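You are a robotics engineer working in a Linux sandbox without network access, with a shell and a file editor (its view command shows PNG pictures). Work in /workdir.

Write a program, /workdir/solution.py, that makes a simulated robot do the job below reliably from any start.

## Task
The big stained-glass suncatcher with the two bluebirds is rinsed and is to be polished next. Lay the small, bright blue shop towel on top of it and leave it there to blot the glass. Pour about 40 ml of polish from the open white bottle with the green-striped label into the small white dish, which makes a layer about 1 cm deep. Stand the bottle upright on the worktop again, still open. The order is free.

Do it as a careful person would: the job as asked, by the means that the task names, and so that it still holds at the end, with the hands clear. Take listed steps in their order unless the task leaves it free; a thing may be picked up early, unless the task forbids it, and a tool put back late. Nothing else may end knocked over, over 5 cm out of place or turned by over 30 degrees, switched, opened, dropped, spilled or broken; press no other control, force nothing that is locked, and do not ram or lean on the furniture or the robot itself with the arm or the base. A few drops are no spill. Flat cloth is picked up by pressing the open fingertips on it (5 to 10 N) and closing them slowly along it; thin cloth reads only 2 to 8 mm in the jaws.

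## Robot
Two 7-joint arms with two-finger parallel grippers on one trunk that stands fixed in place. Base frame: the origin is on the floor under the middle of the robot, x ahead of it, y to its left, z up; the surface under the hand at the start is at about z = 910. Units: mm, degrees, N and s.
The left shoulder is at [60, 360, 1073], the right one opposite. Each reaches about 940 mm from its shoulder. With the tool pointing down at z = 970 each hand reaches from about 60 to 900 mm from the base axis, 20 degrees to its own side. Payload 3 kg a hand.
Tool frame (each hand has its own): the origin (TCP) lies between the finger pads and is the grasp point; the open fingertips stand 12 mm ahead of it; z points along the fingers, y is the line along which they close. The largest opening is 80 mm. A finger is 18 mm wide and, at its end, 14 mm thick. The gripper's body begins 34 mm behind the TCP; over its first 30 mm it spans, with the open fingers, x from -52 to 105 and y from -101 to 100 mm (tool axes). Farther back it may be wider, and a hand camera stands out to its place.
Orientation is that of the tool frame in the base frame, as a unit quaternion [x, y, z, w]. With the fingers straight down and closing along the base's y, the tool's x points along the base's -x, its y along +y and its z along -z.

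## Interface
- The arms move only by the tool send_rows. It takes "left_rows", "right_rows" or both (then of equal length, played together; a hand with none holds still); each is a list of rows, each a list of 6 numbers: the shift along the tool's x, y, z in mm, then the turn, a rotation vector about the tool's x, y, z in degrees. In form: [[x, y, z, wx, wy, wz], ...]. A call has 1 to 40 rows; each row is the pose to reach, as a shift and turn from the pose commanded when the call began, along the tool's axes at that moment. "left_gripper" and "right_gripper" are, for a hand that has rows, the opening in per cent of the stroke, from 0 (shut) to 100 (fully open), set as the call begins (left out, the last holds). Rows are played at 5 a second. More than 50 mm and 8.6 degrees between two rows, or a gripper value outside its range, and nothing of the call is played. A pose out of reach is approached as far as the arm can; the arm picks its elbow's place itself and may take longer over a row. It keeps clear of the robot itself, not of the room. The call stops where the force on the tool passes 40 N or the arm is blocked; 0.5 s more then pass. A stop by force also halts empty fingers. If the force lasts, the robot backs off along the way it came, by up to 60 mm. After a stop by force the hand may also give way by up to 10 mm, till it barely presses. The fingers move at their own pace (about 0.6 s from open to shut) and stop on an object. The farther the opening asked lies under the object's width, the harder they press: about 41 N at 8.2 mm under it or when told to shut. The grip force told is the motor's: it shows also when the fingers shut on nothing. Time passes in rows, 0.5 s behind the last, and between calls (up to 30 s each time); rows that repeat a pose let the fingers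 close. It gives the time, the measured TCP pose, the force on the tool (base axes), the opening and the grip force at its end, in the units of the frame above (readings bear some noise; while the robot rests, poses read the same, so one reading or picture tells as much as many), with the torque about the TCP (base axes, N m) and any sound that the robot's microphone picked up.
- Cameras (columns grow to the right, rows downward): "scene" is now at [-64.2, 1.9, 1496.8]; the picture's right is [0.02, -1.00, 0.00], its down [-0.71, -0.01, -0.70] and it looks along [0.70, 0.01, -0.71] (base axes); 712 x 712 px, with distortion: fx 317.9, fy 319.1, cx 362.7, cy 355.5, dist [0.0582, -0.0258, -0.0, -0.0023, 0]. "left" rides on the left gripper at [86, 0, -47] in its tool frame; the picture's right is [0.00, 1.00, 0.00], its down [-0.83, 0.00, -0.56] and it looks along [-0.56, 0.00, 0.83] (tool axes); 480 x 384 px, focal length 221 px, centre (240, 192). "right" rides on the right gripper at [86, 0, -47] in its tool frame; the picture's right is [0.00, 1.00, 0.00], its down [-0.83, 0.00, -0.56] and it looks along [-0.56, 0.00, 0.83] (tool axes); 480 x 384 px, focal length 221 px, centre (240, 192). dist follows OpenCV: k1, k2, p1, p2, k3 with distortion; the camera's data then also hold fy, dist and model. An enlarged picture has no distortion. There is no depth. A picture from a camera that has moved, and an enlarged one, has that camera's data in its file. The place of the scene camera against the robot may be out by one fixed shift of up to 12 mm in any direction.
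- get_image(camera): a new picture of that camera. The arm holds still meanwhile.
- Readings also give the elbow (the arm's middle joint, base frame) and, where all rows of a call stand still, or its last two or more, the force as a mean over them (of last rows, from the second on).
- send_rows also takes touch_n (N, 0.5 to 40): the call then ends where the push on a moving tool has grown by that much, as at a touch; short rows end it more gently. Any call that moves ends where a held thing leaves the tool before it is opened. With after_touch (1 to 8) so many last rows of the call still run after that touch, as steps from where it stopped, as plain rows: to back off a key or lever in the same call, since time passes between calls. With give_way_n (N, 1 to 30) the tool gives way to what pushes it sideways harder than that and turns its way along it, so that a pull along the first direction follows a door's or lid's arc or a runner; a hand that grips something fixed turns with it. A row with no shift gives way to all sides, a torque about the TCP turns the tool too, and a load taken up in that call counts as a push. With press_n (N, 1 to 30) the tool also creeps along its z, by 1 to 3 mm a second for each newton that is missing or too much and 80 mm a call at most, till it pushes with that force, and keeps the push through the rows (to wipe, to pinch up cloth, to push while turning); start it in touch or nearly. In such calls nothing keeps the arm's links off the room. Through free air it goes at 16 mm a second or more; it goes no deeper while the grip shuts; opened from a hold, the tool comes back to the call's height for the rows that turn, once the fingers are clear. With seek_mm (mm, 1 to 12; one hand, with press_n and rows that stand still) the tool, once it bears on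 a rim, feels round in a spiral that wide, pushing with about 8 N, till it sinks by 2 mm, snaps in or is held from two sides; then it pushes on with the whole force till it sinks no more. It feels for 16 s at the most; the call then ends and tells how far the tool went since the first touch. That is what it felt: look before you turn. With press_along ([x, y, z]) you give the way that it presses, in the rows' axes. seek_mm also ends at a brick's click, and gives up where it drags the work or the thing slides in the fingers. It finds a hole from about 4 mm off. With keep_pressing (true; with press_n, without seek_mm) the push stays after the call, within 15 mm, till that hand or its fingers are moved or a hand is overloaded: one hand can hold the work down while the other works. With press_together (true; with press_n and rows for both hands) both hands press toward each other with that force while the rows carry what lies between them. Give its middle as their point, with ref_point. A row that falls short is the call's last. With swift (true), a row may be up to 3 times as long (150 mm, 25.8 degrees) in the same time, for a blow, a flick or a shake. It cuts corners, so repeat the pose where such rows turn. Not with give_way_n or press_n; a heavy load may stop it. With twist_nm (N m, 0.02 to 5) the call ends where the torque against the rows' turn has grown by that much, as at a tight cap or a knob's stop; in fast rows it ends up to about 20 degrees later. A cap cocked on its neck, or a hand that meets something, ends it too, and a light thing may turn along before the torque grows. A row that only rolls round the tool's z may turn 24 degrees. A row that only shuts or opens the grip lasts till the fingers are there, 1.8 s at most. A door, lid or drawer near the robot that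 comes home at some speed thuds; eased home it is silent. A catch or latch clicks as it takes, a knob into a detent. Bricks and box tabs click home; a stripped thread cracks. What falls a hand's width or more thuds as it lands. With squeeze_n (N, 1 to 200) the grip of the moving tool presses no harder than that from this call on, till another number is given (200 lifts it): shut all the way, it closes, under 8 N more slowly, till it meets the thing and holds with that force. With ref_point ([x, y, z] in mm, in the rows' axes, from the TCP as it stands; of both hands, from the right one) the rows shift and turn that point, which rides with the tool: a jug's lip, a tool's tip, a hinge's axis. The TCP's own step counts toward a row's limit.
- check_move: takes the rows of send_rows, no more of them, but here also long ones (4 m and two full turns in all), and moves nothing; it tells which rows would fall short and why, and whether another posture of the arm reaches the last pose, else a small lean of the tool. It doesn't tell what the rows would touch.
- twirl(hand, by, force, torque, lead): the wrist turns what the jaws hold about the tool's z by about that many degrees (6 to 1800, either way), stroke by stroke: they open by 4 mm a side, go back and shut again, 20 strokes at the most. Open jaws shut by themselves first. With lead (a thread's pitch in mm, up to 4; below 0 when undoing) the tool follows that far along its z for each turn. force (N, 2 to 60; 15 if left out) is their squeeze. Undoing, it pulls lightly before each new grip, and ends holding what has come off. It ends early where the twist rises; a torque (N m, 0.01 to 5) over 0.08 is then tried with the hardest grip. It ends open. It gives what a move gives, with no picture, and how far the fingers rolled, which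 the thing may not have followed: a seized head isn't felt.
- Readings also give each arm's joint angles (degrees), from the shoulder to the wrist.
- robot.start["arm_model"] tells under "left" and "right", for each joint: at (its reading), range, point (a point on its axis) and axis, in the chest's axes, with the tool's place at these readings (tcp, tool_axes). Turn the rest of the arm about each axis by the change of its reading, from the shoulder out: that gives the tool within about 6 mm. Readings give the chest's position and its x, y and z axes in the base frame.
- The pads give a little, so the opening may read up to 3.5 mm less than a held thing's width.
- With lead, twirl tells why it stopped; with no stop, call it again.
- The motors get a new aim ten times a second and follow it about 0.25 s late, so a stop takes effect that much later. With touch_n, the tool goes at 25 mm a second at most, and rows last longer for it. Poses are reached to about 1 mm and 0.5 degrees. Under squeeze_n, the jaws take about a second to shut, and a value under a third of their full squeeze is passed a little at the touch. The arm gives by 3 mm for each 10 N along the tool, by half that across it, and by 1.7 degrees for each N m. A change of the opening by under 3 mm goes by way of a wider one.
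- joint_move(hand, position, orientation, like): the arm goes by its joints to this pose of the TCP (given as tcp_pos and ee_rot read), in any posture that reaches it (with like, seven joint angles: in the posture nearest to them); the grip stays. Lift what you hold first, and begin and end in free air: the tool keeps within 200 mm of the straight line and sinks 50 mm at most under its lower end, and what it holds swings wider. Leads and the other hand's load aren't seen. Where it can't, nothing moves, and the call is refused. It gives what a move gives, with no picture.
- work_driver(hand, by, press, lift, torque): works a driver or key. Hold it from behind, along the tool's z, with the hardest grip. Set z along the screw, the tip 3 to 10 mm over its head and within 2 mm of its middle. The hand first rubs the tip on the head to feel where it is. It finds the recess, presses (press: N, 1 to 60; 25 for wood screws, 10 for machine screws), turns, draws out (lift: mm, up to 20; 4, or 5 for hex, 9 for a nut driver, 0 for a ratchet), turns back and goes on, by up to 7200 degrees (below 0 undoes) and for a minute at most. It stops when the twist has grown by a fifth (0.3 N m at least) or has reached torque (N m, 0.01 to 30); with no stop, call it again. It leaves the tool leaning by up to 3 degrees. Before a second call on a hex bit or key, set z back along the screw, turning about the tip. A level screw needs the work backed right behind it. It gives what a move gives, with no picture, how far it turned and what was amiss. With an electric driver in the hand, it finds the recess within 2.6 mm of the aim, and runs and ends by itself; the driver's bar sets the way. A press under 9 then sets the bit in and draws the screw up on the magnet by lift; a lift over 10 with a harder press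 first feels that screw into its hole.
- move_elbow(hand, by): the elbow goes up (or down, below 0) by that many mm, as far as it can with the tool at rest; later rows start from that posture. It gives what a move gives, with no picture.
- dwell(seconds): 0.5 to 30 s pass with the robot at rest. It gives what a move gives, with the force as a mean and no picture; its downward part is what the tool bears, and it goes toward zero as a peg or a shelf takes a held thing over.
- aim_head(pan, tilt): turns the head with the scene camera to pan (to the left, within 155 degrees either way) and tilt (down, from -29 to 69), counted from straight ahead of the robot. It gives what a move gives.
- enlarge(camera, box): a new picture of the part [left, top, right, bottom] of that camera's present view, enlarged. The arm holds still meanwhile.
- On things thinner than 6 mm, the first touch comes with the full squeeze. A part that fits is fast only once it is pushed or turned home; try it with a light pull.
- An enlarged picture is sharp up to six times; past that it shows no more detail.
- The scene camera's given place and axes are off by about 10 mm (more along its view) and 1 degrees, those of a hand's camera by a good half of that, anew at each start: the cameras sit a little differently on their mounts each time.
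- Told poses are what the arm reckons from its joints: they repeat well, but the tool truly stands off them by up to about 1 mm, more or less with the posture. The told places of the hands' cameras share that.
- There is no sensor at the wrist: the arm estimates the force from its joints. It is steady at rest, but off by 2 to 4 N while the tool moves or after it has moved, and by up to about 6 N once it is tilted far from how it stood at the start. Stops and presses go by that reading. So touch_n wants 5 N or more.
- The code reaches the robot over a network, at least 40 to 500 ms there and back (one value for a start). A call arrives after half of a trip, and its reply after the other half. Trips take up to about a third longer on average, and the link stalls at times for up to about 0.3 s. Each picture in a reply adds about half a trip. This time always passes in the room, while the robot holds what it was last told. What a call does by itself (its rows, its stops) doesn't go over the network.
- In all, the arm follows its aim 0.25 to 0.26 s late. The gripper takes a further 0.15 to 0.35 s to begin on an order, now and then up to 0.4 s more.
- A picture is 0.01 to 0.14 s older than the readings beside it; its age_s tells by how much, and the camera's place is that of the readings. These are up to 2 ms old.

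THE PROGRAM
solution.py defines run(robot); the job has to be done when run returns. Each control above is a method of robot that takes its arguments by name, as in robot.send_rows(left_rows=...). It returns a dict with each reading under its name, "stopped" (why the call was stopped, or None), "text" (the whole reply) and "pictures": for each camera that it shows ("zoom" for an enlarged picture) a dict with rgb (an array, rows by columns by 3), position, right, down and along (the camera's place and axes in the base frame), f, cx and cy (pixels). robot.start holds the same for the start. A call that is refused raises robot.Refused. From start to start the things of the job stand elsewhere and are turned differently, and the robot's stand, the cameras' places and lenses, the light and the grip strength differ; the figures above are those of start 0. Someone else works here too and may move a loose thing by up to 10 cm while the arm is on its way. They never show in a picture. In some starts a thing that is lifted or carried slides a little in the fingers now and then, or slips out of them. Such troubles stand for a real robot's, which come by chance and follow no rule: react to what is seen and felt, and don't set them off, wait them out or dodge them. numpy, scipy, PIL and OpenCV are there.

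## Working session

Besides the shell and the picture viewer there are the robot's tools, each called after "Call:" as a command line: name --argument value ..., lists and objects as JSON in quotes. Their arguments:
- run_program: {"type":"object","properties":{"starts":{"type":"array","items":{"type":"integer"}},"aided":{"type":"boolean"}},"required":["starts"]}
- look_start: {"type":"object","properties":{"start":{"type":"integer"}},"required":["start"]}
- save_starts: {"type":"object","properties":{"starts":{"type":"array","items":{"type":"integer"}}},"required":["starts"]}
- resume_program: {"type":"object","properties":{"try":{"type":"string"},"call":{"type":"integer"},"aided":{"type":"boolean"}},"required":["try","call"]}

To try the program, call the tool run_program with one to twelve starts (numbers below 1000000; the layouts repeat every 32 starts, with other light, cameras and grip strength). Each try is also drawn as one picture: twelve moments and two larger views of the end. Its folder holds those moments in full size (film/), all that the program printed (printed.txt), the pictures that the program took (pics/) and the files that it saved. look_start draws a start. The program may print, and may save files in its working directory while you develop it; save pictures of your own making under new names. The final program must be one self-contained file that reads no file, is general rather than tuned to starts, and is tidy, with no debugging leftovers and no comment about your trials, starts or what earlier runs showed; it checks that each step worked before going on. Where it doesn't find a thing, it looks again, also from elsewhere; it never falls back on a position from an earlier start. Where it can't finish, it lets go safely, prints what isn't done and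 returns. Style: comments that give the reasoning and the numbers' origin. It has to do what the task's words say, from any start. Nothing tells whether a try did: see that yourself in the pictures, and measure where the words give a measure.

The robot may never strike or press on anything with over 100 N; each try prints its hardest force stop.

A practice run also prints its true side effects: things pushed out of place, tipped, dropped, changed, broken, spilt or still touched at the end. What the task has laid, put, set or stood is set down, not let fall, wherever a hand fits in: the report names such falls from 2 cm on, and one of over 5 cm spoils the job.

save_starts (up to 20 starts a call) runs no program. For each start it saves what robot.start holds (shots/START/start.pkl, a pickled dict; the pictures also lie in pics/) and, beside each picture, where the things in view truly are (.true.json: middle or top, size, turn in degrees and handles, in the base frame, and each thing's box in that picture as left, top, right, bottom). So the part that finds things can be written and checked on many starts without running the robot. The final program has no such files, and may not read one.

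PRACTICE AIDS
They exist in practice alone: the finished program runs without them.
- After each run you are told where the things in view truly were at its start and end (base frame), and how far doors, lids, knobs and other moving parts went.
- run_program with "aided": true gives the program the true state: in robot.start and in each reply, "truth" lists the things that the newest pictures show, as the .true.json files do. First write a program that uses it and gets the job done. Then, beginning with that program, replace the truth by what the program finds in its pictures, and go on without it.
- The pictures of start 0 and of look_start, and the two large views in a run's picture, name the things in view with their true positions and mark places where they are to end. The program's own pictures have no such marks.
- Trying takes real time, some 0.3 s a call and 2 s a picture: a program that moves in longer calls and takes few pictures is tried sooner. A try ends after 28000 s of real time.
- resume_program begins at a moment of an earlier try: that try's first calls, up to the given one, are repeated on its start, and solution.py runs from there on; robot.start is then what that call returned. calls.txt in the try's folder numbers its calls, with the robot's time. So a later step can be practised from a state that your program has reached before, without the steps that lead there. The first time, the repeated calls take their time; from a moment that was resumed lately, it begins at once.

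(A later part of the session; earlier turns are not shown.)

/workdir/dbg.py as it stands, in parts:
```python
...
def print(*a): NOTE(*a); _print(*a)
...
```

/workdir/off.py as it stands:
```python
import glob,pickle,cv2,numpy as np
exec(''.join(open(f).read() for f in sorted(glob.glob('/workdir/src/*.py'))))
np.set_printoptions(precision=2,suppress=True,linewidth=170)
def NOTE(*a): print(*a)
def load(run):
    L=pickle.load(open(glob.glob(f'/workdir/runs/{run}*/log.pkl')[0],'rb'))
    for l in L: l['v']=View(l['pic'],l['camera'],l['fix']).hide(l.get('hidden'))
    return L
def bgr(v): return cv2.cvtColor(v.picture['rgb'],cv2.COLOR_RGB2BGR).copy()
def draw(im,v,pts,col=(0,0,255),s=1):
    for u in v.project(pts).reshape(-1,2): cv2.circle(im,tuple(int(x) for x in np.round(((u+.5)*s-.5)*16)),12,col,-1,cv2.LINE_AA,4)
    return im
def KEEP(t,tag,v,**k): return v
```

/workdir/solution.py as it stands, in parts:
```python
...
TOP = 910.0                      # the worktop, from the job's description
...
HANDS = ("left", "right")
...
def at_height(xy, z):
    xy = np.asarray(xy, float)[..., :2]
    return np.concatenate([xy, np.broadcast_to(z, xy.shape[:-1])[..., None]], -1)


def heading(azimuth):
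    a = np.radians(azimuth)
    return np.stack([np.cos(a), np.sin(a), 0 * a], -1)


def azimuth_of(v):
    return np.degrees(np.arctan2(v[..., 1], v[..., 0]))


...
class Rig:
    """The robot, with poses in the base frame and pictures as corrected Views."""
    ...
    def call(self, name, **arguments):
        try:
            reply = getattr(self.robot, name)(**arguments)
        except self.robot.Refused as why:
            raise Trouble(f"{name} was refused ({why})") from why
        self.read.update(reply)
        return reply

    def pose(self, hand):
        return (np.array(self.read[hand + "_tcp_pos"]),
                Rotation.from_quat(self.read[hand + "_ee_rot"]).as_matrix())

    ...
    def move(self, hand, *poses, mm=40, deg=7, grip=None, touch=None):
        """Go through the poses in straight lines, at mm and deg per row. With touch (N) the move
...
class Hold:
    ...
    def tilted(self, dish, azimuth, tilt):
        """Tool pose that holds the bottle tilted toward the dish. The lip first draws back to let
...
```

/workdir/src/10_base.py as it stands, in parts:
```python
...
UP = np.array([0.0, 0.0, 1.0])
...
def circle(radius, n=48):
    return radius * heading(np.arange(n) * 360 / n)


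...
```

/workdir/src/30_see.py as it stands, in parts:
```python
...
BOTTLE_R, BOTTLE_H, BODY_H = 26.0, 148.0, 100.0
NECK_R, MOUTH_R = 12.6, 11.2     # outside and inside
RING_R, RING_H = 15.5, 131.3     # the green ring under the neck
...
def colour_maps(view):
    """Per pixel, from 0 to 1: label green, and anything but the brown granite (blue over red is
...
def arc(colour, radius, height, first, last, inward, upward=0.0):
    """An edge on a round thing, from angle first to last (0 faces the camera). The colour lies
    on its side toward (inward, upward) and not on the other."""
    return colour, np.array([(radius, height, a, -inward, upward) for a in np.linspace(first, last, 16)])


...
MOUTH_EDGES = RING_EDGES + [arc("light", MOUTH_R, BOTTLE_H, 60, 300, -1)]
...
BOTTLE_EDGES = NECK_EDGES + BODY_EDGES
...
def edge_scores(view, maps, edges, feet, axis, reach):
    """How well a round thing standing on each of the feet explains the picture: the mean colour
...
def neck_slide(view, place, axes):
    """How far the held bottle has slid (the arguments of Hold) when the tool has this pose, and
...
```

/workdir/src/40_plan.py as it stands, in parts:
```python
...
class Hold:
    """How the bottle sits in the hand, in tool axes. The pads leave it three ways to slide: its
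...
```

Call:
run_program --starts '[6,2,30,4]' --aided true

```text
start 6: the program ran to its end; ended at 744 s after 426 calls; force stops 0; side effects: none; picture: runs/018_start6/film.png
truly, at the start (base frame, mm): shop towel middle [911.0, -14.0, 919.0], its own corners [[841.0, 64.0, 916.0], [846.0, -98.0, 922.0], [984.0, -76.0, 937.0], [981.0, 60.0, 925.0]], 82% lying open; bluebird suncatcher middle [713.0, -232.0, 923.0], turned -88.0 degrees; polish bottle middle [471.0, 107.0, 984.0], turned 137.0 degrees; polish dish middle [348.0, 244.0, 933.0], turned -37.0 degrees; granite worktop top [629.0, 573.0, 910.0], turned -90.0 degrees; polish bottle cap middle [400.0, 0.0, 918.0], turned -90.0 degrees; stained paper towel middle [685.0, 95.0, 911.0], its own corners [[543.0, 205.0, 910.0], [549.0, -22.0, 911.0], [827.0, -15.0, 912.0], [821.0, 212.0, 911.0]], 100% lying open; stained paper towel middle [690.0, 332.0, 911.0], its own corners [[554.0, 450.0, 910.0], [548.0, 222.0, 910.0], [826.0, 214.0, 911.0], [832.0, 442.0, 910.0]], 100% lying open; mixer tap spout middle [752.0, -425.0, 1188.0], turned to 0.0 degrees (shut 0.0, open 60.0); fresh paper towel middle [877.0, -150.0, 1393.0], its own corners [[859.0, -37.0, 1289.0], [858.0, -263.0, 1289.0], [945.0, -263.0, 1446.0], [945.0, -37.0, 1446.0]], 42% lying open; heart suncatcher middle [593.0, 520.0, 912.0], turned -82.0 degrees; towel unit drawer middle [514.0, 80.0, 788.0], slid to 0.0 (shut 0.0, open 475.0)
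truly, at the end (base frame, mm): shop towel middle [703.0, -226.0, 934.0], its own corners [[622.0, -166.0, 941.0], [640.0, -296.0, 934.0], [780.0, -293.0, 928.0], [760.0, -147.0, 944.0]], 76% lying open; bluebird suncatcher middle [713.0, -232.0, 923.0], turned -88.0 degrees; polish bottle middle [477.0, 110.0, 984.0], turned 129.0 degrees; polish dish middle [348.0, 244.0, 933.0], turned -37.0 degrees; granite worktop top [629.0, 573.0, 910.0], turned -90.0 degrees; bottle cap middle [536.0, -758.0, 939.0], turned -152.0 degrees; mixer tap spout middle [752.0, -425.0, 1188.0], turned to 0.0 degrees (shut 0.0, open 60.0)
truly, parts that move: mixer tap spout turns from 0 (shut) to 60 (open) degrees: 0 at the start, 0 to 0 on the way, 0 at the end; towel unit drawer slides from 0 (shut) to 475 (open) mm: 0 at the start, 0 to 0 on the way, 0 at the end; tap lever turns from 0 (shut) to 40 (open) degrees: 0 at the start, 0 to 0 on the way, 0 at the end; supply unit drawer slides from 0 (shut) to 475 (open) mm: 0 at the start, 0 to 0 on the way, 0 at the end
Pouring the polish: the bottle gives no more; the dish holds about 36 ml.
Pouring the polish: the bottle gives no more; the dish holds about 36 ml.
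Pouring the polish: the bottle gives no more; the dish holds about 36 ml.
Pouring the polish: the bottle gives no more; the dish holds about 36 ml.
The bottle slid in the fingers; gripping it anew.
Pouring the polish: the bottle gives no more; the dish holds about 36 ml.
NOT DONE: Pouring the polish.
plan 1.14 right 114.0 150.0  | 2.8 | at 80.0 | 3.2 | at 84.0 | 3.2 | at 88.0 | 35.2 | at 88.7 | 35.6 | at 89.3 | 36.0 | at 89.9 | 36.4 | at 90.5 | 36.0 | at 91.0 | 36.0 | at 91.6 | 36.0 | plan 1.14 right 114.0 150.0  | 36.0 | plan 1.14 right 114.0 150.0  | 35.6 | plan 1.14 right 114.0 150.0  | 36.0 | plan 1.14 right 114.0 150.0  | 35.6

start 2: the program ran to its end; ended at 170 s after 131 calls; force stops 0; side effects: none; picture: runs/018_start2/film.png
truly, at the start (base frame, mm): shop towel middle [861.0, -14.0, 919.0], its own corners [[791.0, 64.0, 916.0], [796.0, -98.0, 922.0], [934.0, -77.0, 937.0], [931.0, 60.0, 925.0]], 82% lying open; bluebird suncatcher middle [663.0, -232.0, 923.0], turned -88.0 degrees; polish bottle middle [296.0, 161.0, 984.0], turned 11.0 degrees; polish dish middle [292.0, 304.0, 933.0], turned -162.0 degrees; granite worktop top [580.0, 572.0, 910.0], turned -90.0 degrees; fresh paper towel middle [827.0, -150.0, 1393.0], its own corners [[809.0, -37.0, 1289.0], [808.0, -263.0, 1289.0], [895.0, -263.0, 1446.0], [895.0, -37.0, 1446.0]], 42% lying open; mixer tap spout middle [702.0, -425.0, 1188.0], turned to 0.0 degrees (shut 0.0, open 60.0); stained paper towel middle [635.0, 95.0, 911.0], its own corners [[493.0, 205.0, 910.0], [499.0, -22.0, 911.0], [777.0, -15.0, 912.0], [771.0, 212.0, 911.0]], 100% lying open; stained paper towel middle [640.0, 332.0, 911.0], its own corners [[504.0, 450.0, 910.0], [498.0, 222.0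, 910.0], [776.0, 214.0, 911.0], [782.0, 442.0, 910.0]], 100% lying open; polish bottle cap middle [350.0, 0.0, 918.0], turned -90.0 degrees; heart suncatcher middle [543.0, 520.0, 912.0], turned -82.0 degrees; brush pot middle [890.0, 102.0, 960.0], turned -90.0 degrees
truly, at the end (base frame, mm): shop towel middle [652.0, -231.0, 934.0], its own corners [[568.0, -175.0, 940.0], [592.0, -302.0, 936.0], [732.0, -292.0, 925.0], [705.0, -149.0, 945.0]], 76% lying open; bluebird suncatcher middle [663.0, -232.0, 923.0], turned -88.0 degrees; polish bottle middle [296.0, 161.0, 984.0], turned 11.0 degrees; polish dish middle [292.0, 304.0, 933.0], turned -162.0 degrees; granite worktop top [580.0, 572.0, 910.0], turned -90.0 degrees; mixer tap spout middle [702.0, -425.0, 1188.0], turned to 0.0 degrees (shut 0.0, open 60.0); bottle cap middle [486.0, -758.0, 939.0], turned -152.0 degrees
truly, parts that move: mixer tap spout turns from 0 (shut) to 60 (open) degrees: 0 at the start, 0 to 0 on the way, 0 at the end; towel unit drawer slides from 0 (shut) to 475 (open) mm: 0 at the start, 0 to 0 on the way, 0 at the end; tap lever turns from 0 (shut) to 40 (open) degrees: 0 at the start, 0 to 0 on the way, 0 at the end
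Pouring the polish: the bottle is not where it was.
Pouring the polish: the bottle is not where it was.
Pouring the polish: the bottle is not where it was.
Pouring the polish: the bottle is not where it was.
Pouring the polish: the bottle is not where it was.
NOT DONE: Pouring the polish.
plan 0.64 right 150.0 150.0  | plan 0.64 right 150.0 150.0  | plan 0.64 right 150.0 150.0  | plan 0.64 right 150.0 150.0  | plan 0.64 right 150.0 150.0

start 30: the program ran to its end; ended at 274 s after 159 calls; force stops 0; side effects: none; picture: runs/018_start30/film.png
truly, at the start (base frame, mm): shop towel middle [861.0, -14.0, 919.0], its own corners [[791.0, 64.0, 916.0], [796.0, -98.0, 922.0], [934.0, -77.0, 937.0], [931.0, 60.0, 925.0]], 82% lying open; bluebird suncatcher middle [663.0, -232.0, 923.0], turned -88.0 degrees; polish bottle middle [295.0, 179.0, 984.0], turned 146.0 degrees; polish dish middle [303.0, 416.0, 933.0], turned -136.0 degrees; granite worktop top [580.0, 572.0, 910.0], turned -90.0 degrees; heart suncatcher middle [543.0, 520.0, 912.0], turned -82.0 degrees; stained paper towel middle [640.0, 332.0, 911.0], its own corners [[504.0, 450.0, 910.0], [498.0, 222.0, 910.0], [776.0, 214.0, 911.0], [782.0, 442.0, 910.0]], 100% lying open; stained paper towel middle [635.0, 95.0, 911.0], its own corners [[493.0, 205.0, 910.0], [499.0, -22.0, 911.0], [777.0, -15.0, 912.0], [771.0, 212.0, 911.0]], 100% lying open; polish bottle cap middle [350.0, 0.0, 918.0], turned -90.0 degrees; fresh paper towel middle [827.0, -150.0, 1393.0], its own corners [[809.0, -37.0, 1289.0], [808.0, -263.0, 1289.0], [895.0, -263.0, 1446.0], [895.0, -37.0, 1446.0]], 42% lying open; star suncatcher middle [697.0, 523.0, 912.0], turned -76.0 degrees; leaf suncatcher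 middle [569.0, 634.0, 912.0], turned -96.0 degrees; mixer tap spout middle [702.0, -425.0, 1188.0], turned to 0.0 degrees (shut 0.0, open 60.0); supply unit drawer middle [464.0, 480.0, 788.0], slid to 0.0 (shut 0.0, open 475.0); flower suncatcher middle [721.0, 648.0, 912.0], turned -110.0 degrees; patina bottle cap middle [885.0, 195.0, 1053.0], turned -100.0 degrees
truly, at the end (base frame, mm): shop towel middle [658.0, -224.0, 934.0], its own corners [[578.0, -162.0, 943.0], [596.0, -297.0, 933.0], [735.0, -290.0, 926.0], [717.0, -146.0, 944.0]], 77% lying open; bluebird suncatcher middle [663.0, -232.0, 923.0], turned -88.0 degrees; polish bottle middle [296.0, 178.0, 984.0], turned 147.0 degrees; polish dish middle [303.0, 416.0, 933.0], turned -136.0 degrees; granite worktop top [580.0, 572.0, 910.0], turned -90.0 degrees; mixer tap spout middle [702.0, -425.0, 1188.0], turned to 0.0 degrees (shut 0.0, open 60.0); bottle cap middle [486.0, -758.0, 939.0], turned -152.0 degrees
truly, parts that move: mixer tap spout turns from 0 (shut) to 60 (open) degrees: 0 at the start, 0 to 0 on the way, 0 at the end; supply unit drawer slides from 0 (shut) to 475 (open) mm: 0 at the start, 0 to 0 on the way, 0 at the end; towel unit drawer slides from 0 (shut) to 475 (open) mm: 0 at the start, 0 to 0 on the way, 0 at the end; tap lever turns from 0 (shut) to 40 (open) degrees: 0 at the start, 0 to 0 on the way, 0 at the end
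plan 0.04 left 105.0 105.0 [ | 5.6 | at 80.0 | 5.2 | at 84.0 | 5.2 | at 88.0 | 36.4 | at 88.5 | 42.0

start 4: the program ran to its end; ended at 295 s after 202 calls; force stops 0; side effects: none; picture: runs/018_start4/film.png
truly, at the start (base frame, mm): shop towel middle [911.0, 36.0, 919.0], its own corners [[841.0, 114.0, 916.0], [846.0, -48.0, 922.0], [984.0, -26.0, 937.0], [981.0, 110.0, 925.0]], 82% lying open; bluebird suncatcher middle [713.0, -182.0, 923.0], turned -88.0 degrees; polish bottle middle [339.0, 167.0, 984.0], turned -2.0 degrees; polish dish middle [462.0, 682.0, 933.0], turned 160.0 degrees; granite worktop top [629.0, 622.0, 910.0], turned -90.0 degrees; polish bottle cap middle [400.0, 50.0, 918.0], turned -90.0 degrees; heart suncatcher middle [593.0, 570.0, 912.0], turned -82.0 degrees; stained paper towel middle [690.0, 382.0, 911.0], its own corners [[554.0, 500.0, 910.0], [548.0, 272.0, 910.0], [826.0, 264.0, 911.0], [832.0, 492.0, 910.0]], 100% lying open; fresh paper towel middle [877.0, -100.0, 1393.0], its own corners [[859.0, 13.0, 1289.0], [858.0, -213.0, 1289.0], [945.0, -213.0, 1446.0], [945.0, 13.0, 1446.0]], 42% lying open; stained paper towel middle [685.0, 145.0, 911.0], its own corners [[543.0, 255.0, 910.0], [549.0, 28.0, 911.0], [827.0, 35.0, 912.0], [821.0, 262.0, 911.0]], 100% lying open; leaf suncatcher middle [619.0, 685.0, 912.0], turned -96.0 degrees; supply unit drawer middle [514.0, 530.0, 788.0], slid to 0.0 (shut 0.0, open 475.0); star suncatcher middle [747.0, 573.0, 912.0], turned -76.0 degrees
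truly, at the end (base frame, mm): shop towel middle [707.0, -179.0, 933.0], its own corners [[633.0, -109.0, 946.0], [640.0, -249.0, 934.0], [779.0, -252.0, 925.0], [773.0, -104.0, 944.0]], 78% lying open; bluebird suncatcher middle [713.0, -182.0, 923.0], turned -88.0 degrees; polish bottle middle [339.0, 167.0, 984.0], turned 0.0 degrees; polish dish middle [462.0, 682.0, 933.0], turned 160.0 degrees; granite worktop top [629.0, 622.0, 910.0], turned -90.0 degrees; bottle cap middle [536.0, -708.0, 939.0], turned -152.0 degrees
truly, parts that move: supply unit drawer slides from 0 (shut) to 475 (open) mm: 0 at the start, 0 to 0 on the way, 0 at the end; towel unit drawer slides from 0 (shut) to 475 (open) mm: 0 at the start, 0 to 0 on the way, 0 at the end; mixer tap spout turns from 0 (shut) to 60 (open) degrees: 0 at the start, 0 to 0 on the way, 0 at the end; tap lever turns from 0 (shut) to 40 (open) degrees: 0 at the start, 0 to 0 on the way, 0 at the end
The bottle slid in the fingers; gripping it anew.
plan 1.2 left 105.0 105.0 [  | 2.4 | at 80.0 | 2.8 | at 84.0 | 2.4 | at 88.0 | 31.6 | at 89.2 | 43.2
```

```bash
cd /workdir; grep -A3 "GAUGE at" runs/018_start6/notes.txt | grep -v "^--\|sight" | cut -c1-100 | head -40; grep -v "^slide\|heart\|towel" runs/018_start2/notes.txt | head -14 | cut -c1-100; python3 -c "
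from off import *
ims=[bgr(l['v']) for l in load('018_start6') if l['tag']=='near']
ims=[ims[k] for k in (0,2,3,4,6,9)]
ims+=[bgr(l['v']) for l in load('018_start4') if l['tag']=='near'][2:5]
cv2.imwrite('v/a.png',np.vstack([np.hstack(ims[k:k+3]) for k in (0,3,6)]))
"
```

```text
GAUGE at 80.0
slide [-0.3  0.2 -1.2] 0.83 51.3 true mid up/fwd -3.4 1.6 tilt 30 vs 30.2
depth 221 8.4 0.23
GAUGE at 84.0
slide [ 0.  -0.1 -1.1] 0.85 51.3 true mid up/fwd -2.9 1.2 tilt 30 vs 29.9
depth 221 8.4 0.22
GAUGE at 88.0
slide [ 0.1 -0.3 -1.2] 0.84 51.0 true mid up/fwd -3.1 1.2 tilt 29 vs 30.0
depth 221 16.4 0.34
GAUGE at 88.7
slide [-0.8 -1.4 -4.9] 0.82 49.9 true mid up/fwd -3.9 4.8 tilt 25 vs 30.1
depth 221 16.5 0.33
GAUGE at 89.3
slide [-0.8 -1.1 -5.3] 0.82 49.9 true mid up/fwd -3.6 5.3 tilt 26 vs 31.3
depth 221 16.6 0.33
GAUGE at 89.9
slide [-1.1 -1.5 -5.2] 0.82 49.9 true mid up/fwd -3.2 4.9 tilt 24 vs 29.1
depth 221 16.7 0.33
GAUGE at 90.5
slide [-0.8 -1.5 -5.2] 0.82 49.9 true mid up/fwd -2.9 5.1 tilt 26 vs 31.3
depth 221 16.6 0.32
GAUGE at 91.0
slide [-1.  -1.4 -5.2] 0.82 49.9 true mid up/fwd -3.8 5.3 tilt 26 vs 31.7
depth 221 16.6 0.34
GAUGE at 91.6
slide [-1.2 -1.6 -5.3] 0.82 49.9 true mid up/fwd -4.1 4.9 tilt 25 vs 30.0
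depth 221 16.6 0.32
touch [815.1 -33.8 925.7]
pinch 1.9
pinch 1.9
sight scene (26.0, 148.0) [295.5 161.2 910. ] 0.61 0.68
sight scene (45.0, 46.0) [292.1 304.  910. ] 0.96 0.96
plan 0.64 right 150.0 150.0 [ 35.9  12.3  -0.7  95.9  67.2 107.7  64.9]
sight right (26.0, 148.0) [296.6 160.3 910. ] 0.3 0.51
sight right (26.0, 148.0) [296.5 160.5 910. ] 0.3 0.44
Pouring the polish: the bottle is not where it was.
sight scene (26.0, 148.0) [295.5 161.2 910. ] 0.61 0.68
sight scene (45.0, 46.0) [292.1 304.  910. ] 0.96 0.96
plan 0.64 right 150.0 150.0 [ 35.9  12.3  -0.7  95.9  67.2 107.7  64.9]
sight right (26.0, 148.0) [296.6 160.3 910. ] 0.3 0.51
sight right (26.0, 148.0) [296.8 160.5 910. ] 0.3 0.44
```

View /workdir/v/a.png

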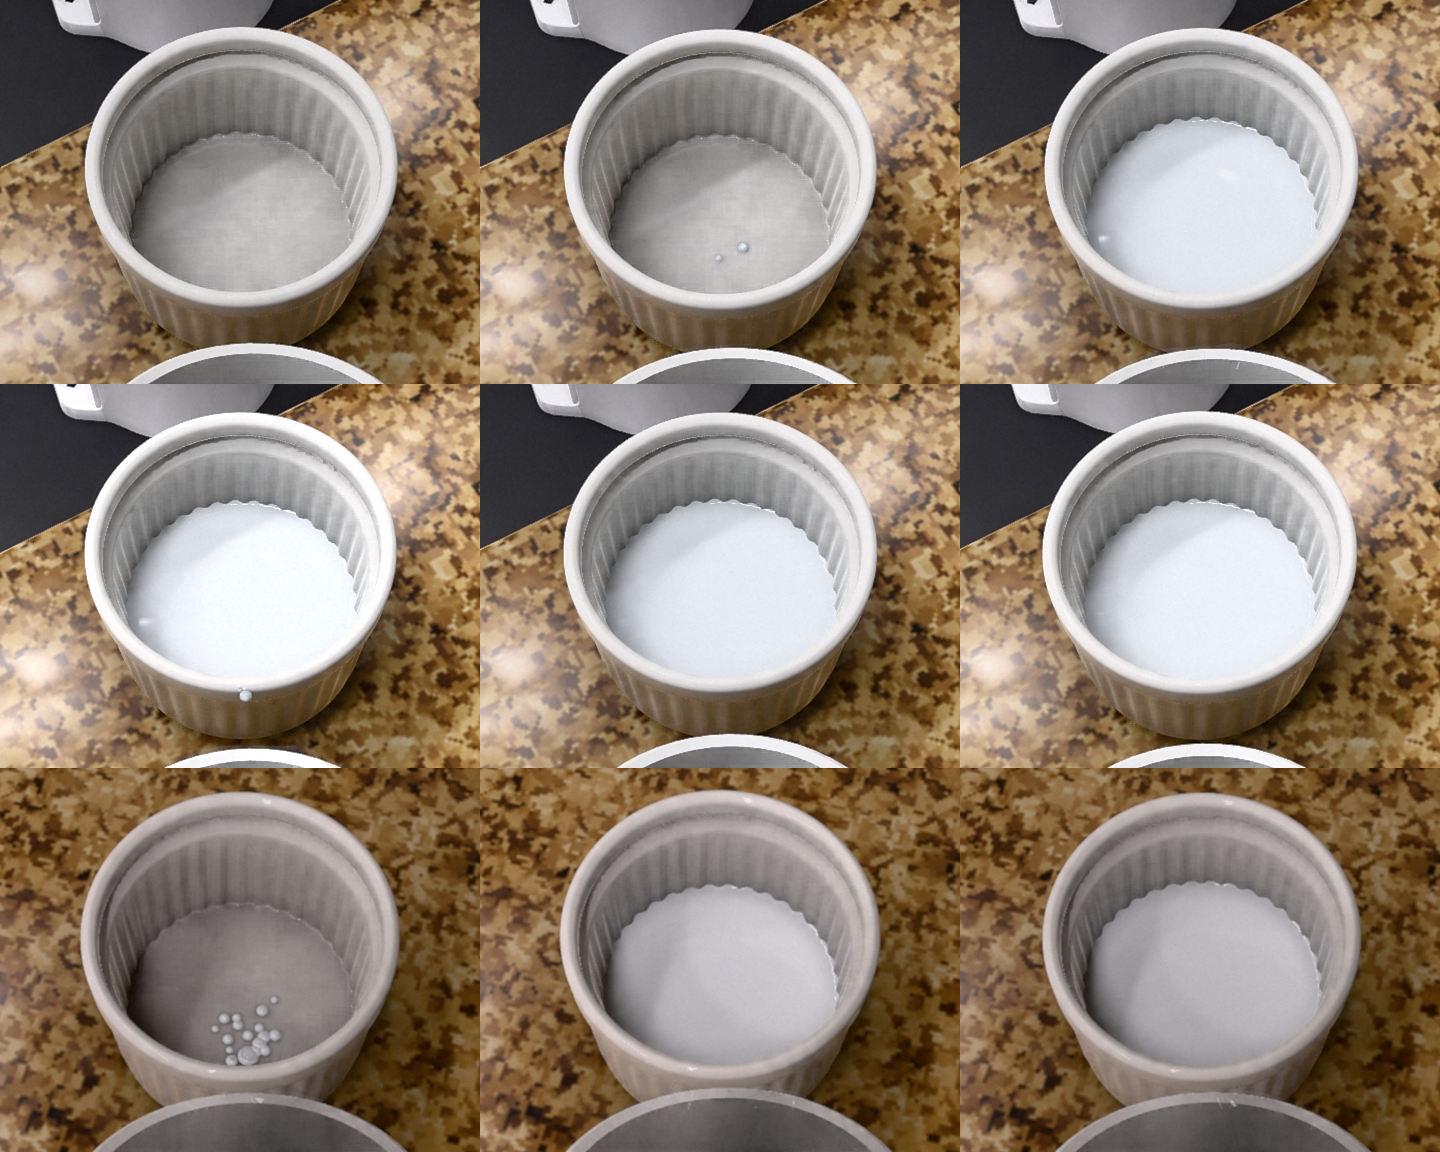

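```bash
cd /workdir; grep "^slide\|GAUGE at\|down\|last" runs/018_start6/notes.txt | cut -c1-90 | head -30; python3 -c "
from off import *
ims=[]
L=[l for l in load('018_start6') if l['tag']=='hold']
for k in (0,9,10,11,12,13):
    l=L[k]; q=l['read']; v=l['v']; pl,ax=np.array(q['right_tcp_pos']),Rotation.from_quat(q['right_ee_rot']).as_matrix()
    x,f=neck_slide(v,pl,ax); print(x,f); H=Hold(*x)
    im=cv2.resize(bgr(v),None,fx=2,fy=2,interpolation=cv2.INTER_CUBIC)
    ring=circle(1,36)@[H.front,[0,1,0],H.axis]
    for R,Z,col in ((MOUTH_R,148,(0,0,255)),(RING_R,RING_H,(0,255,255)),(NECK_R,RING_H+1.5,(255,0,255))): draw(im,v,pl+(H.foot+R*ring+Z*H.axis)@ax.T,col,2)
    ims.append(im[290:768,250:730])
cv2.imwrite('v/a.png',np.vstack([np.hstack(ims[k:k+3]) for k in (0,3)]))
"
```

```text
last look [472.2 106.6 910. ] 0.79291147
slide [ 0.4  0.2 -0.6] 0.83 51.3 true mid up/fwd -3.0 1.8 tilt 1 vs 0.1
slide [ 0.6  0.  -0.7] 0.82 51.3 true mid up/fwd -2.6 1.9 tilt 1 vs 0.3
slide [-0.5  0.2 -0.6] 0.82 51.3 true mid up/fwd -3.1 1.1 tilt 1 vs 0.6
slide [ 0.4 -0.3 -0.4] 0.83 51.3 true mid up/fwd -2.4 1.5 tilt 1 vs 0.2
slide [-0.1 -0.1 -1.3] 0.85 51.3 true mid up/fwd -3.0 1.4 tilt 30 vs 30.0
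slide [ 0.2  0.5 -1.6] 0.82 51.3 true mid up/fwd -2.4 1.1 tilt 70 vs 70.0
GAUGE at 80.0
slide [-0.3  0.2 -1.2] 0.83 51.3 true mid up/fwd -3.4 1.6 tilt 30 vs 30.2
slide [0.1 0.3 0.4] 0.84 51.3 true mid up/fwd -2.7 1.6 tilt 74 vs 74.1
GAUGE at 84.0
slide [ 0.  -0.1 -1.1] 0.85 51.3 true mid up/fwd -2.9 1.2 tilt 30 vs 29.9
slide [ 0.2  0.7 -0.4] 0.86 51.3 true mid up/fwd -2.4 1.8 tilt 78 vs 78.1
GAUGE at 88.0
slide [ 0.1 -0.3 -1.2] 0.84 51.0 true mid up/fwd -3.1 1.2 tilt 29 vs 30.0
slide [-0.8  1.5  0.1] 0.87 50.6 true mid up/fwd -3.3 2.9 tilt 78 vs 78.6
GAUGE at 88.7
slide [-0.8 -1.4 -4.9] 0.82 49.9 true mid up/fwd -3.9 4.8 tilt 25 vs 30.1
slide [-1.2 -1.2 -1.7] 0.85 49.9 true mid up/fwd -3.3 4.4 tilt 79 vs 83.8
GAUGE at 89.3
slide [-0.8 -1.1 -5.3] 0.82 49.9 true mid up/fwd -3.6 5.3 tilt 26 vs 31.3
slide [-1.7 -0.8  0.1] 0.86 49.9 true mid up/fwd -4.0 5.1 tilt 79 vs 84.1
GAUGE at 89.9
slide [-1.1 -1.5 -5.2] 0.82 49.9 true mid up/fwd -3.2 4.9 tilt 24 vs 29.1
slide [-1.1 -0.9 -1.9] 0.86 49.9 true mid up/fwd -3.9 4.6 tilt 80 vs 85.2
GAUGE at 90.5
slide [-0.8 -1.5 -5.2] 0.82 49.9 true mid up/fwd -2.9 5.1 tilt 26 vs 31.3
slide [-1.6 -0.7 -1.9] 0.86 49.9 true mid up/fwd -4.2 5.4 tilt 80 vs 85.6
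GAUGE at 91.0
slide [-1.  -1.4 -5.2] 0.82 49.9 true mid up/fwd -3.8 5.3 tilt 26 vs 31.7
[ 0.37  0.22 -0.61] 0.830256462097168
[ 0.18  0.7  -0.37] 0.858813464641571
[ 0.09 -0.29 -1.25] 0.8376204967498779
[-0.79  1.5   0.1 ] 0.8747420310974121
[-0.84 -1.44 -4.94] 0.8208205699920654
[-1.15 -1.21 -1.67] 0.8526473045349121
```

View /workdir/v/a.png

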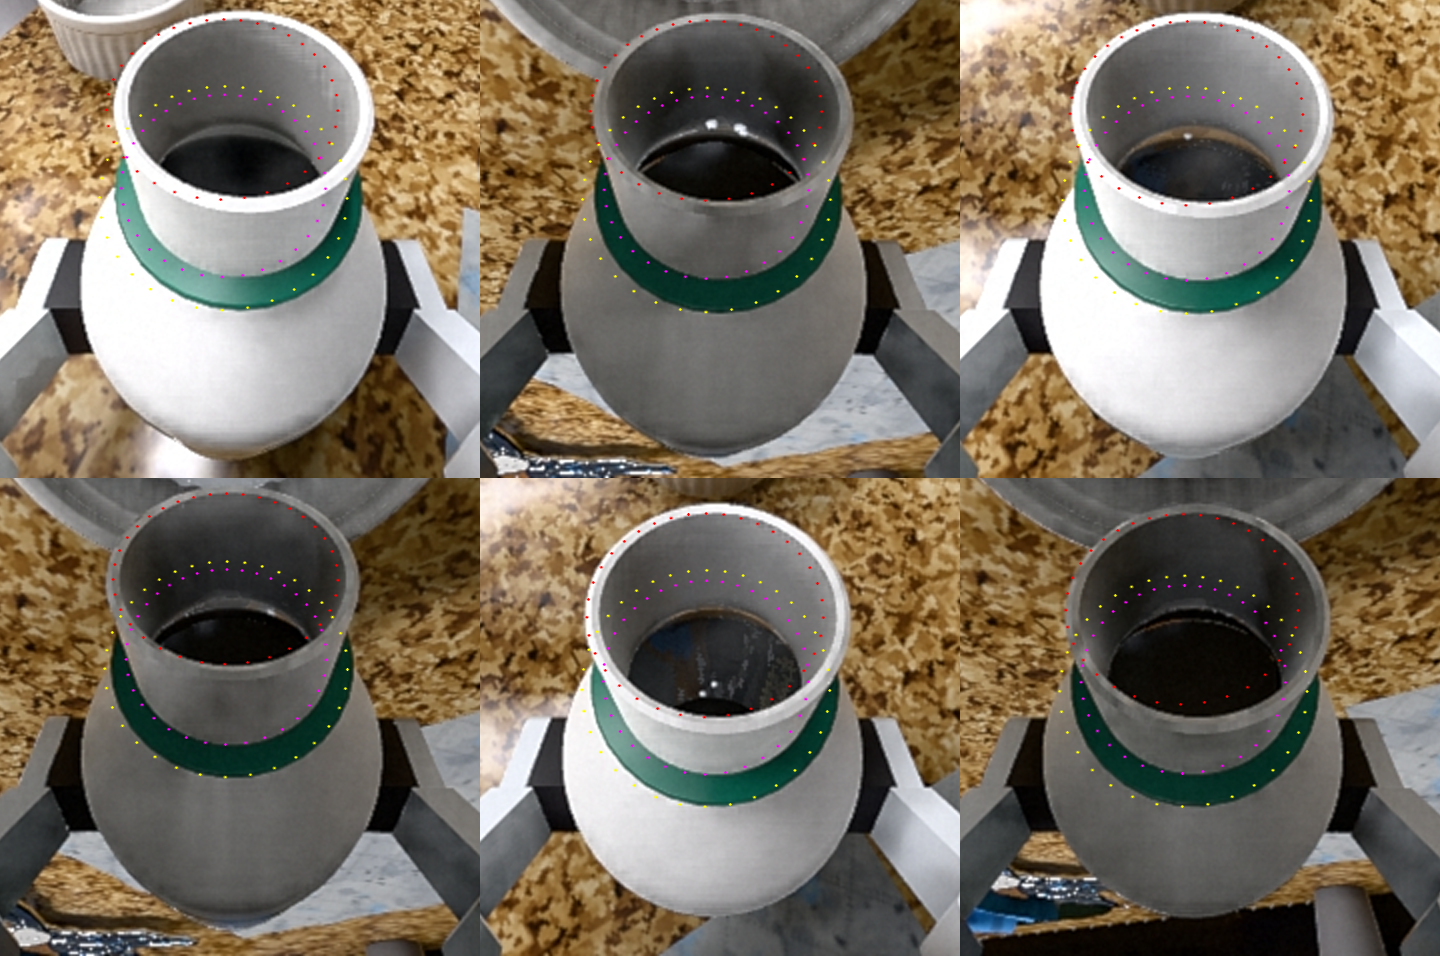

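```bash
cd /workdir; for s in 30 4; do grep -n enlarge runs/018_start$s/calls.txt | tail -2; done; cat > exp10.py <<'E'
def run(robot):
    rig=Rig(robot); h=min(HANDS,key=rig.opening); H=Hold()
    pl,ax=rig.pose(h); az=azimuth_of(ax@H.front); lip=pl+ax@H.lip
    other=at_height(lip,TOP)-10*heading(az); side=heading(az-90)
    rig.move(h,*[(H.tilted(other,az,60)[0]*0+at_height(other,TOP+max(85,np.interp(t,[30,70],[160,85])))-H.tilted(other,az,t)[1]@H.lip,H.tilted(other,az,t)[1]) for t in range(32,112,2)]); rig.call('dwell',seconds=15.)
E
cat src/[1-4]*.py exp10.py > solution.py
```

```text
140:140 242.5 s enlarge
141:141 242.8 s enlarge
175:175 258.4 s enlarge
176:176 258.6 s enlarge
```

Call:
resume_program --try "018_start30" --call 141

```text
start 30: the program ran to its end; ended at 267 s after 2 calls; force stops 0; side effects: polish bottle tipped; spilled 67 ml or g; polish bottle is still touched; something was spilt; picture: runs/019_start30/film.png
truly, at the start (base frame, mm): shop towel middle [861.0, -14.0, 919.0], its own corners [[791.0, 64.0, 916.0], [796.0, -98.0, 922.0], [934.0, -77.0, 937.0], [931.0, 60.0, 925.0]], 82% lying open; bluebird suncatcher middle [663.0, -232.0, 923.0], turned -88.0 degrees; polish bottle middle [295.0, 179.0, 984.0], turned 146.0 degrees; polish dish middle [303.0, 416.0, 933.0], turned -136.0 degrees; granite worktop top [580.0, 572.0, 910.0], turned -90.0 degrees; heart suncatcher middle [543.0, 520.0, 912.0], turned -82.0 degrees; stained paper towel middle [640.0, 332.0, 911.0], its own corners [[504.0, 450.0, 910.0], [498.0, 222.0, 910.0], [776.0, 214.0, 911.0], [782.0, 442.0, 910.0]], 100% lying open; stained paper towel middle [635.0, 95.0, 911.0], its own corners [[493.0, 205.0, 910.0], [499.0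, -22.0, 911.0], [777.0, -15.0, 912.0], [771.0, 212.0, 911.0]], 100% lying open; polish bottle cap middle [350.0, 0.0, 918.0], turned -90.0 degrees; fresh paper towel middle [827.0, -150.0, 1393.0], its own corners [[809.0, -37.0, 1289.0], [808.0, -263.0, 1289.0], [895.0, -263.0, 1446.0], [895.0, -37.0, 1446.0]], 42% lying open; star suncatcher middle [697.0, 523.0, 912.0], turned -76.0 degrees; leaf suncatcher middle [569.0, 634.0, 912.0], turned -96.0 degrees; mixer tap spout middle [702.0, -425.0, 1188.0], turned to 0.0 degrees (shut 0.0, open 60.0); supply unit drawer middle [464.0, 480.0, 788.0], slid to 0.0 (shut 0.0, open 475.0); flower suncatcher middle [721.0, 648.0, 912.0], turned -110.0 degrees; patina bottle cap middle [885.0, 195.0, 1053.0], turned -100.0 degrees
truly, at the end (base frame, mm): shop towel middle [658.0, -224.0, 934.0], its own corners [[578.0, -162.0, 943.0], [596.0, -297.0, 933.0], [735.0, -290.0, 926.0], [717.0, -146.0, 944.0]], 77% lying open; bluebird suncatcher middle [663.0, -232.0, 923.0], turned -88.0 degrees; polish bottle middle [348.0, 246.0, 1033.0], turned -145.0 degrees; polish dish middle [303.0, 416.0, 933.0], turned -136.0 degrees; granite worktop top [580.0, 572.0, 910.0], turned -90.0 degrees; polish bottle cap middle [350.0, 0.0, 918.0], turned -90.0 degrees; towel unit drawer middle [464.0, 80.0, 788.0], slid to 0.0 (shut 0.0, open 475.0); stained paper towel middle [640.0, 332.0, 911.0], its own corners [[504.0, 449.0, 910.0], [498.0, 222.0, 910.0], [776.0, 214.0, 911.0], [782.0, 442.0, 910.0]], 100% lying open; stained paper towel middle [635.0, 95.0, 911.0], its own corners [[493.0, 205.0, 910.0], [499.0, -22.0, 911.0], [777.0, -15.0, 912.0], [771.0, 212.0, 911.0]], 100% lying open; supply unit drawer middle [464.0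, 480.0, 788.0], slid to 0.0 (shut 0.0, open 475.0); heart suncatcher middle [543.0, 520.0, 912.0], turned -82.0 degrees; mixer tap spout middle [702.0, -425.0, 1188.0], turned to 0.0 degrees (shut 0.0, open 60.0); bottle cap middle [486.0, -758.0, 939.0], turned -152.0 degrees; star suncatcher middle [697.0, 523.0, 912.0], turned -76.0 degrees
truly, parts that move: mixer tap spout turns from 0 (shut) to 60 (open) degrees: 0 at the start, 0 to 0 on the way, 0 at the end; supply unit drawer slides from 0 (shut) to 475 (open) mm: 0 at the start, 0 to 0 on the way, 0 at the end; towel unit drawer slides from 0 (shut) to 475 (open) mm: 0 at the start, 0 to 0 on the way, 0 at the end; tap lever turns from 0 (shut) to 40 (open) degrees: 0 at the start, 0 to 0 on the way, 0 at the end
```

Call:
resume_program --try "018_start4" --call 176

```text
start 4: the program ran to its end; ended at 283 s after 2 calls; force stops 0; side effects: polish bottle tipped; spilled 64 ml or g; polish bottle is still touched; something was spilt; picture: runs/020_start4/film.png
truly, at the start (base frame, mm): shop towel middle [911.0, 36.0, 919.0], its own corners [[841.0, 114.0, 916.0], [846.0, -48.0, 922.0], [984.0, -26.0, 937.0], [981.0, 110.0, 925.0]], 82% lying open; bluebird suncatcher middle [713.0, -182.0, 923.0], turned -88.0 degrees; polish bottle middle [339.0, 167.0, 984.0], turned -2.0 degrees; polish dish middle [462.0, 682.0, 933.0], turned 160.0 degrees; granite worktop top [629.0, 622.0, 910.0], turned -90.0 degrees; polish bottle cap middle [400.0, 50.0, 918.0], turned -90.0 degrees; heart suncatcher middle [593.0, 570.0, 912.0], turned -82.0 degrees; stained paper towel middle [690.0, 382.0, 911.0], its own corners [[554.0, 500.0, 910.0], [548.0, 272.0, 910.0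], [826.0, 264.0, 911.0], [832.0, 492.0, 910.0]], 100% lying open; fresh paper towel middle [877.0, -100.0, 1393.0], its own corners [[859.0, 13.0, 1289.0], [858.0, -213.0, 1289.0], [945.0, -213.0, 1446.0], [945.0, 13.0, 1446.0]], 42% lying open; stained paper towel middle [685.0, 145.0, 911.0], its own corners [[543.0, 255.0, 910.0], [549.0, 28.0, 911.0], [827.0, 35.0, 912.0], [821.0, 262.0, 911.0]], 100% lying open; leaf suncatcher middle [619.0, 685.0, 912.0], turned -96.0 degrees; supply unit drawer middle [514.0, 530.0, 788.0], slid to 0.0 (shut 0.0, open 475.0); star suncatcher middle [747.0, 573.0, 912.0], turned -76.0 degrees
truly, at the end (base frame, mm): shop towel middle [707.0, -179.0, 933.0], its own corners [[633.0, -109.0, 946.0], [640.0, -249.0, 934.0], [779.0, -252.0, 925.0], [773.0, -104.0, 944.0]], 78% lying open; bluebird suncatcher middle [713.0, -182.0, 923.0], turned -88.0 degrees; polish bottle middle [508.0, 514.0, 1032.0], turned 20.0 degrees; polish dish middle [462.0, 682.0, 933.0], turned 160.0 degrees; granite worktop top [629.0, 622.0, 910.0], turned -90.0 degrees; heart suncatcher middle [593.0, 570.0, 912.0], turned -82.0 degrees; leaf suncatcher middle [619.0, 685.0, 912.0], turned -96.0 degrees; supply unit drawer middle [514.0, 530.0, 788.0], slid to 0.0 (shut 0.0, open 475.0); stained paper towel middle [690.0, 382.0, 911.0], its own corners [[554.0, 500.0, 910.0], [548.0, 272.0, 910.0], [826.0, 264.0, 911.0], [832.0, 492.0, 910.0]], 100% lying open; star suncatcher middle [747.0, 573.0, 912.0], turned -76.0 degrees; flower suncatcher middle [771.0, 698.0, 912.0], turned -110.0 degrees; patina brush middle [680.0, 785.0, 915.0], turned -2.0 degrees; patina dish middle [915.0, 505.0, 933.0], turned -90.0 degrees; bottle cap middle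 [536.0, -708.0, 939.0], turned -152.0 degrees; wax tin lid middle [915.0, 615.0, 930.0], turned -90.0 degrees; wax tin middle [915.0, 615.0, 921.0], turned -90.0 degrees
truly, parts that move: supply unit drawer slides from 0 (shut) to 475 (open) mm: 0 at the start, 0 to 0 on the way, 0 at the end; towel unit drawer slides from 0 (shut) to 475 (open) mm: 0 at the start, 0 to 0 on the way, 0 at the end; mixer tap spout turns from 0 (shut) to 60 (open) degrees: 0 at the start, 0 to 0 on the way, 0 at the end; tap lever turns from 0 (shut) to 40 (open) degrees: 0 at the start, 0 to 0 on the way, 0 at the end; light box power button slides from 0 (shut) to 2 (open) mm: -0 at the start, -0 to -0 on the way, -0 at the end
```

```bash
cd /workdir; cat > t14.py <<'E'
from off import *
import sys
ims=[]
for r in sys.argv[1:]:
    seen=0
    for l in load(r):
        if l['tag']=='sight' and l['size'][0]==BOTTLE_R:
            seen+=1
            if seen>5: break
            v=l['v']; m=colour_maps(v)
            print(r,l['camera'],l['place'][:2],round(float(l['score']),2),round(float(l['fit']),2),np.array([edge_scores(v,m,[e],l['place'][None],UP,1.5)[0] for e in BOTTLE_EDGES]),'el %.0f'%np.degrees(np.arctan2(v.place[2]-TOP-80,np.linalg.norm((v.place-l['place'])[:2]))))
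            if l['camera']!='scene' and len(ims)<6: ims.append(bgr(v))
cv2.imwrite('v/a.png',np.vstack([np.hstack(ims[k:k+3]) for k in (0,3)]))
E
python3 t14.py 018_start30 018_start2 018_start4 018_start6; for s in 30 4 6; do grep "sight .* (45" runs/018_start$s/notes.txt | awk '{print $2,$(NF-1),$NF}' | tr '\n' ';' | cut -c1-500; echo; done
```

```text
018_start30 scene [293.9 178.4] 0.62 0.67 [ 0.96  0.96  0.87  0.93  0.96 -0.02  0.  ] el 53
018_start30 left [295.6 178.3] 0.42 0.64 [0.9  0.88 0.95 0.87 0.86 0.01 0.  ] el 71
018_start30 left [295.5 178.8] 0.58 0.65 [ 0.96  0.96  0.95  0.87  0.89 -0.08  0.  ] el 63
018_start30 left [295.5 177.9] 0.54 0.54 [ 0.96  0.96  0.23  0.82  0.68 -0.01  0.  ] el 43
018_start30 left [295.6 179. ] 0.62 0.54 [ 0.96  0.96  0.26  0.75  0.83 -0.03  0.  ] el 53
018_start2 scene [295.5 161.2] 0.61 0.68 [ 0.96  0.96  0.94  0.89  0.94 -0.1  -0.07] el 52
018_start2 right [296.6 160.3] 0.3 0.51 [0.87 0.86 0.27 0.71 0.69 0.   0.  ] el 72
018_start2 right [296.5 160.5] 0.3 0.44 [ 0.88  0.89  0.    0.66  0.62 -0.01 -0.01] el 63
018_start2 scene [295.5 161.2] 0.61 0.68 [ 0.96  0.96  0.94  0.89  0.94 -0.1  -0.07] el 52
018_start2 right [296.6 160.3] 0.3 0.51 [ 0.87  0.86  0.27  0.73  0.7  -0.    0.  ] el 72
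018_start4 scene [339.3 166.7] 0.62 0.68 [ 0.96  0.96  0.88  0.92  0.96  0.07 -0.06] el 51
018_start4 left [339.8 166.3] 0.41 0.63 [ 0.92  0.9   0.93  0.88  0.85 -0.06 -0.02] el 71
018_start4 left [339.3 166.7] 0.47 0.63 [ 0.96  0.96  0.88  0.88  0.83 -0.14 -0.11] el 62
018_start4 left [338.9 166.7] 0.46 0.58 [ 0.96  0.96  0.08  0.83  0.82  0.15 -0.03] el 42
018_start4 left [338.4 166.5] 0.47 0.55 [ 0.96  0.96  0.02  0.68  0.86  0.07 -0.04] el 53
018_start6 scene [471.4 106.7] 0.39 0.47 [0.96 0.96 0.   0.49 0.85 0.01 0.  ] el 44
018_start6 right [472.8 106.3] 0.4 0.64 [ 0.93  0.91  0.91  0.86  0.86 -0.01  0.  ] el 71
018_start6 right [472.6 106.1] 0.52 0.64 [ 0.95  0.96  0.95  0.88  0.82 -0.05  0.  ] el 63
018_start6 right [472.3 106.2] 0.58 0.54 [ 0.96  0.96  0.18  0.83  0.8  -0.02  0.  ] el 43
018_start6 right [472.9 106.5] 0.52 0.5 [ 0.96  0.96  0.27  0.54  0.77 -0.11  0.  ] el 54
scene 0.91 0.96;scene 0.92 0.95;scene 0.92 0.96;scene 0.92 0.96;left 0.82 0.83;left 0.76 0.82;left 0.76 0.82;left 0.77 0.83;left 0.78 0.82;

scene 0.91 0.88;scene 0.28 0.18;scene 0.25 0.17;scene 0.24 0.18;scene 0.23 0.16;scene 0.31 0.27;scene 0.25 0.3;scene 0.23 0.27;scene 0.22 0.23;scene 0.57 0.31;scene 0.47 0.31;scene 0.28 0.17;scene 0.27 0.33;scene 0.91 0.9;scene 0.92 0.89;scene 0.91 0.9;scene 0.91 0.9;left 0.84 0.84;left 0.79 0.83;left 0.8 0.83;left 0.79 0.83;left 0.8 0.84;

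scene 0.96 0.96;scene 0.96 0.96;scene 0.96 0.96;right 0.59 0.65;right 0.62 0.65;right 0.63 0.65;right 0.63 0.65;right 0.66 0.67;right 0.66 0.68;right 0.62 0.66;right 0.69 0.66;right 0.68 0.69;right 0.62 0.66;scene 0.96 0.96;scene 0.96 0.96;scene 0.96 0.96;right 0.6 0.64;scene 0.96 0.96;scene 0.96 0.96;scene 0.96 0.96;right 0.62 0.64;scene 0.97 0.96;scene 0.96 0.96;scene 0.96 0.96;right 0.6 0.64;scene 0.96 0.96;scene 0.96 0.96;scene 0.96 0.96;right 0.62 0.65;
```

View /workdir/v/a.png

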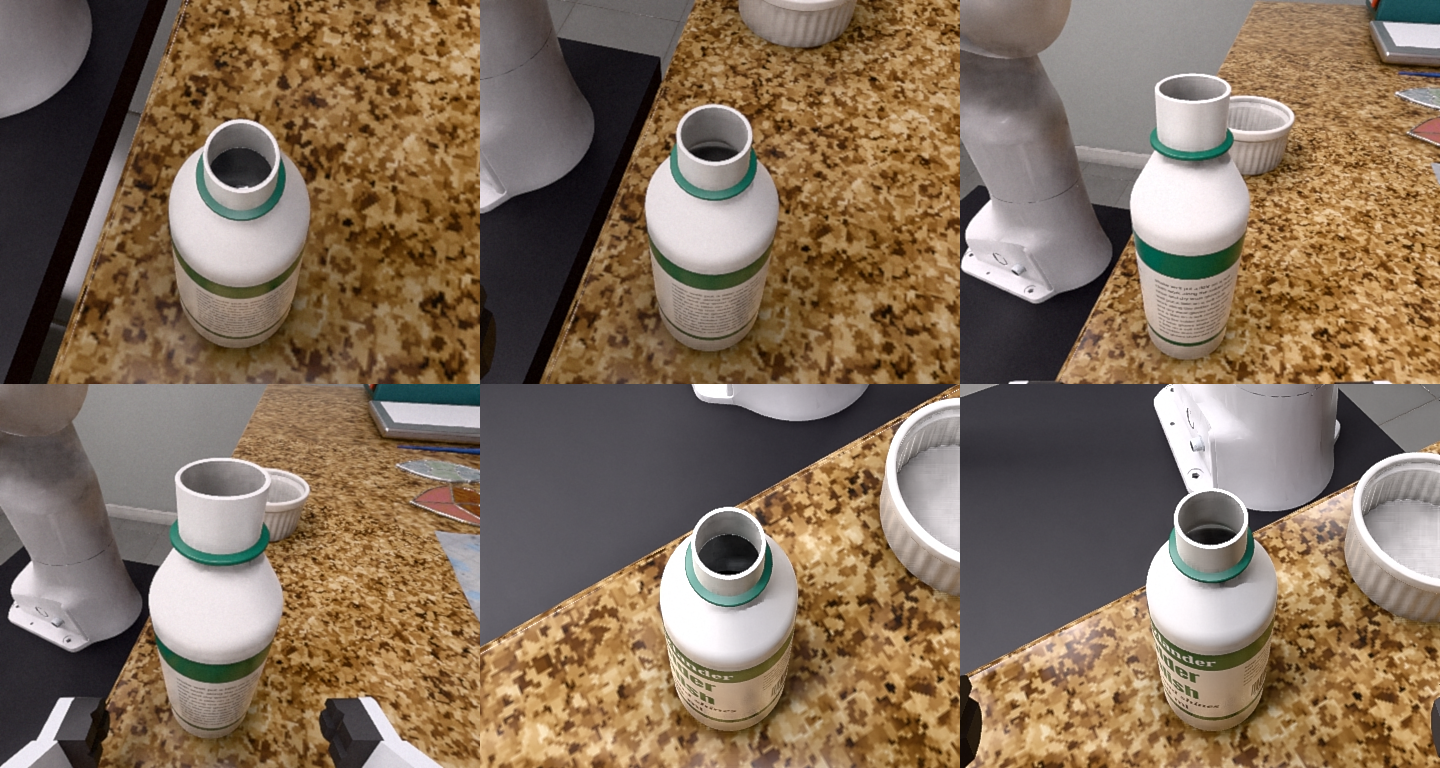

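```bash
cd /workdir; cat > t15.py <<'E'
from off import *
for r in ('018_start30','018_start2','018_start4','018_start6'):
    for l in [l for l in load(r) if l['tag']=='sight' and l['size'][0]==BOTTLE_R][:4:3]:
        v=l['v']; m=colour_maps(v); Z=np.arange(0,105,.5)
        sc=np.array([edge_scores(v,m,[arc('green',BOTTLE_R,z,-60,60,0,-1)],l['place'][None],UP,1.)[0] for z in Z])
        print(r,l['camera'],Z[sc.argmax()],round(sc.max(),2),Z[sc.argmin()],round(sc.min(),2),[round(float(edge_scores(v,m,[e],l['place'][None],UP,1.5)[0]),2) for e in MOUTH_EDGES])
E
python3 t15.py
```

```text
018_start30 scene 94.5 0.92 80.0 -0.92 [0.96, 0.96, 0.27]
018_start30 left 95.5 0.79 82.5 -0.79 [0.96, 0.96, 0.28]
018_start2 scene 95.0 0.88 81.0 -0.88 [0.96, 0.96, 0.47]
018_start2 scene 95.0 0.88 81.0 -0.88 [0.96, 0.96, 0.47]
018_start4 scene 95.0 0.9 79.5 -0.95 [0.96, 0.96, 0.59]
018_start4 left 95.0 0.8 81.5 -0.8 [0.96, 0.96, 0.78]
018_start6 scene 94.5 0.92 80.5 -0.93 [0.96, 0.96, 0.62]
018_start6 right 95.0 0.83 81.0 -0.82 [0.96, 0.96, 0.7]
```

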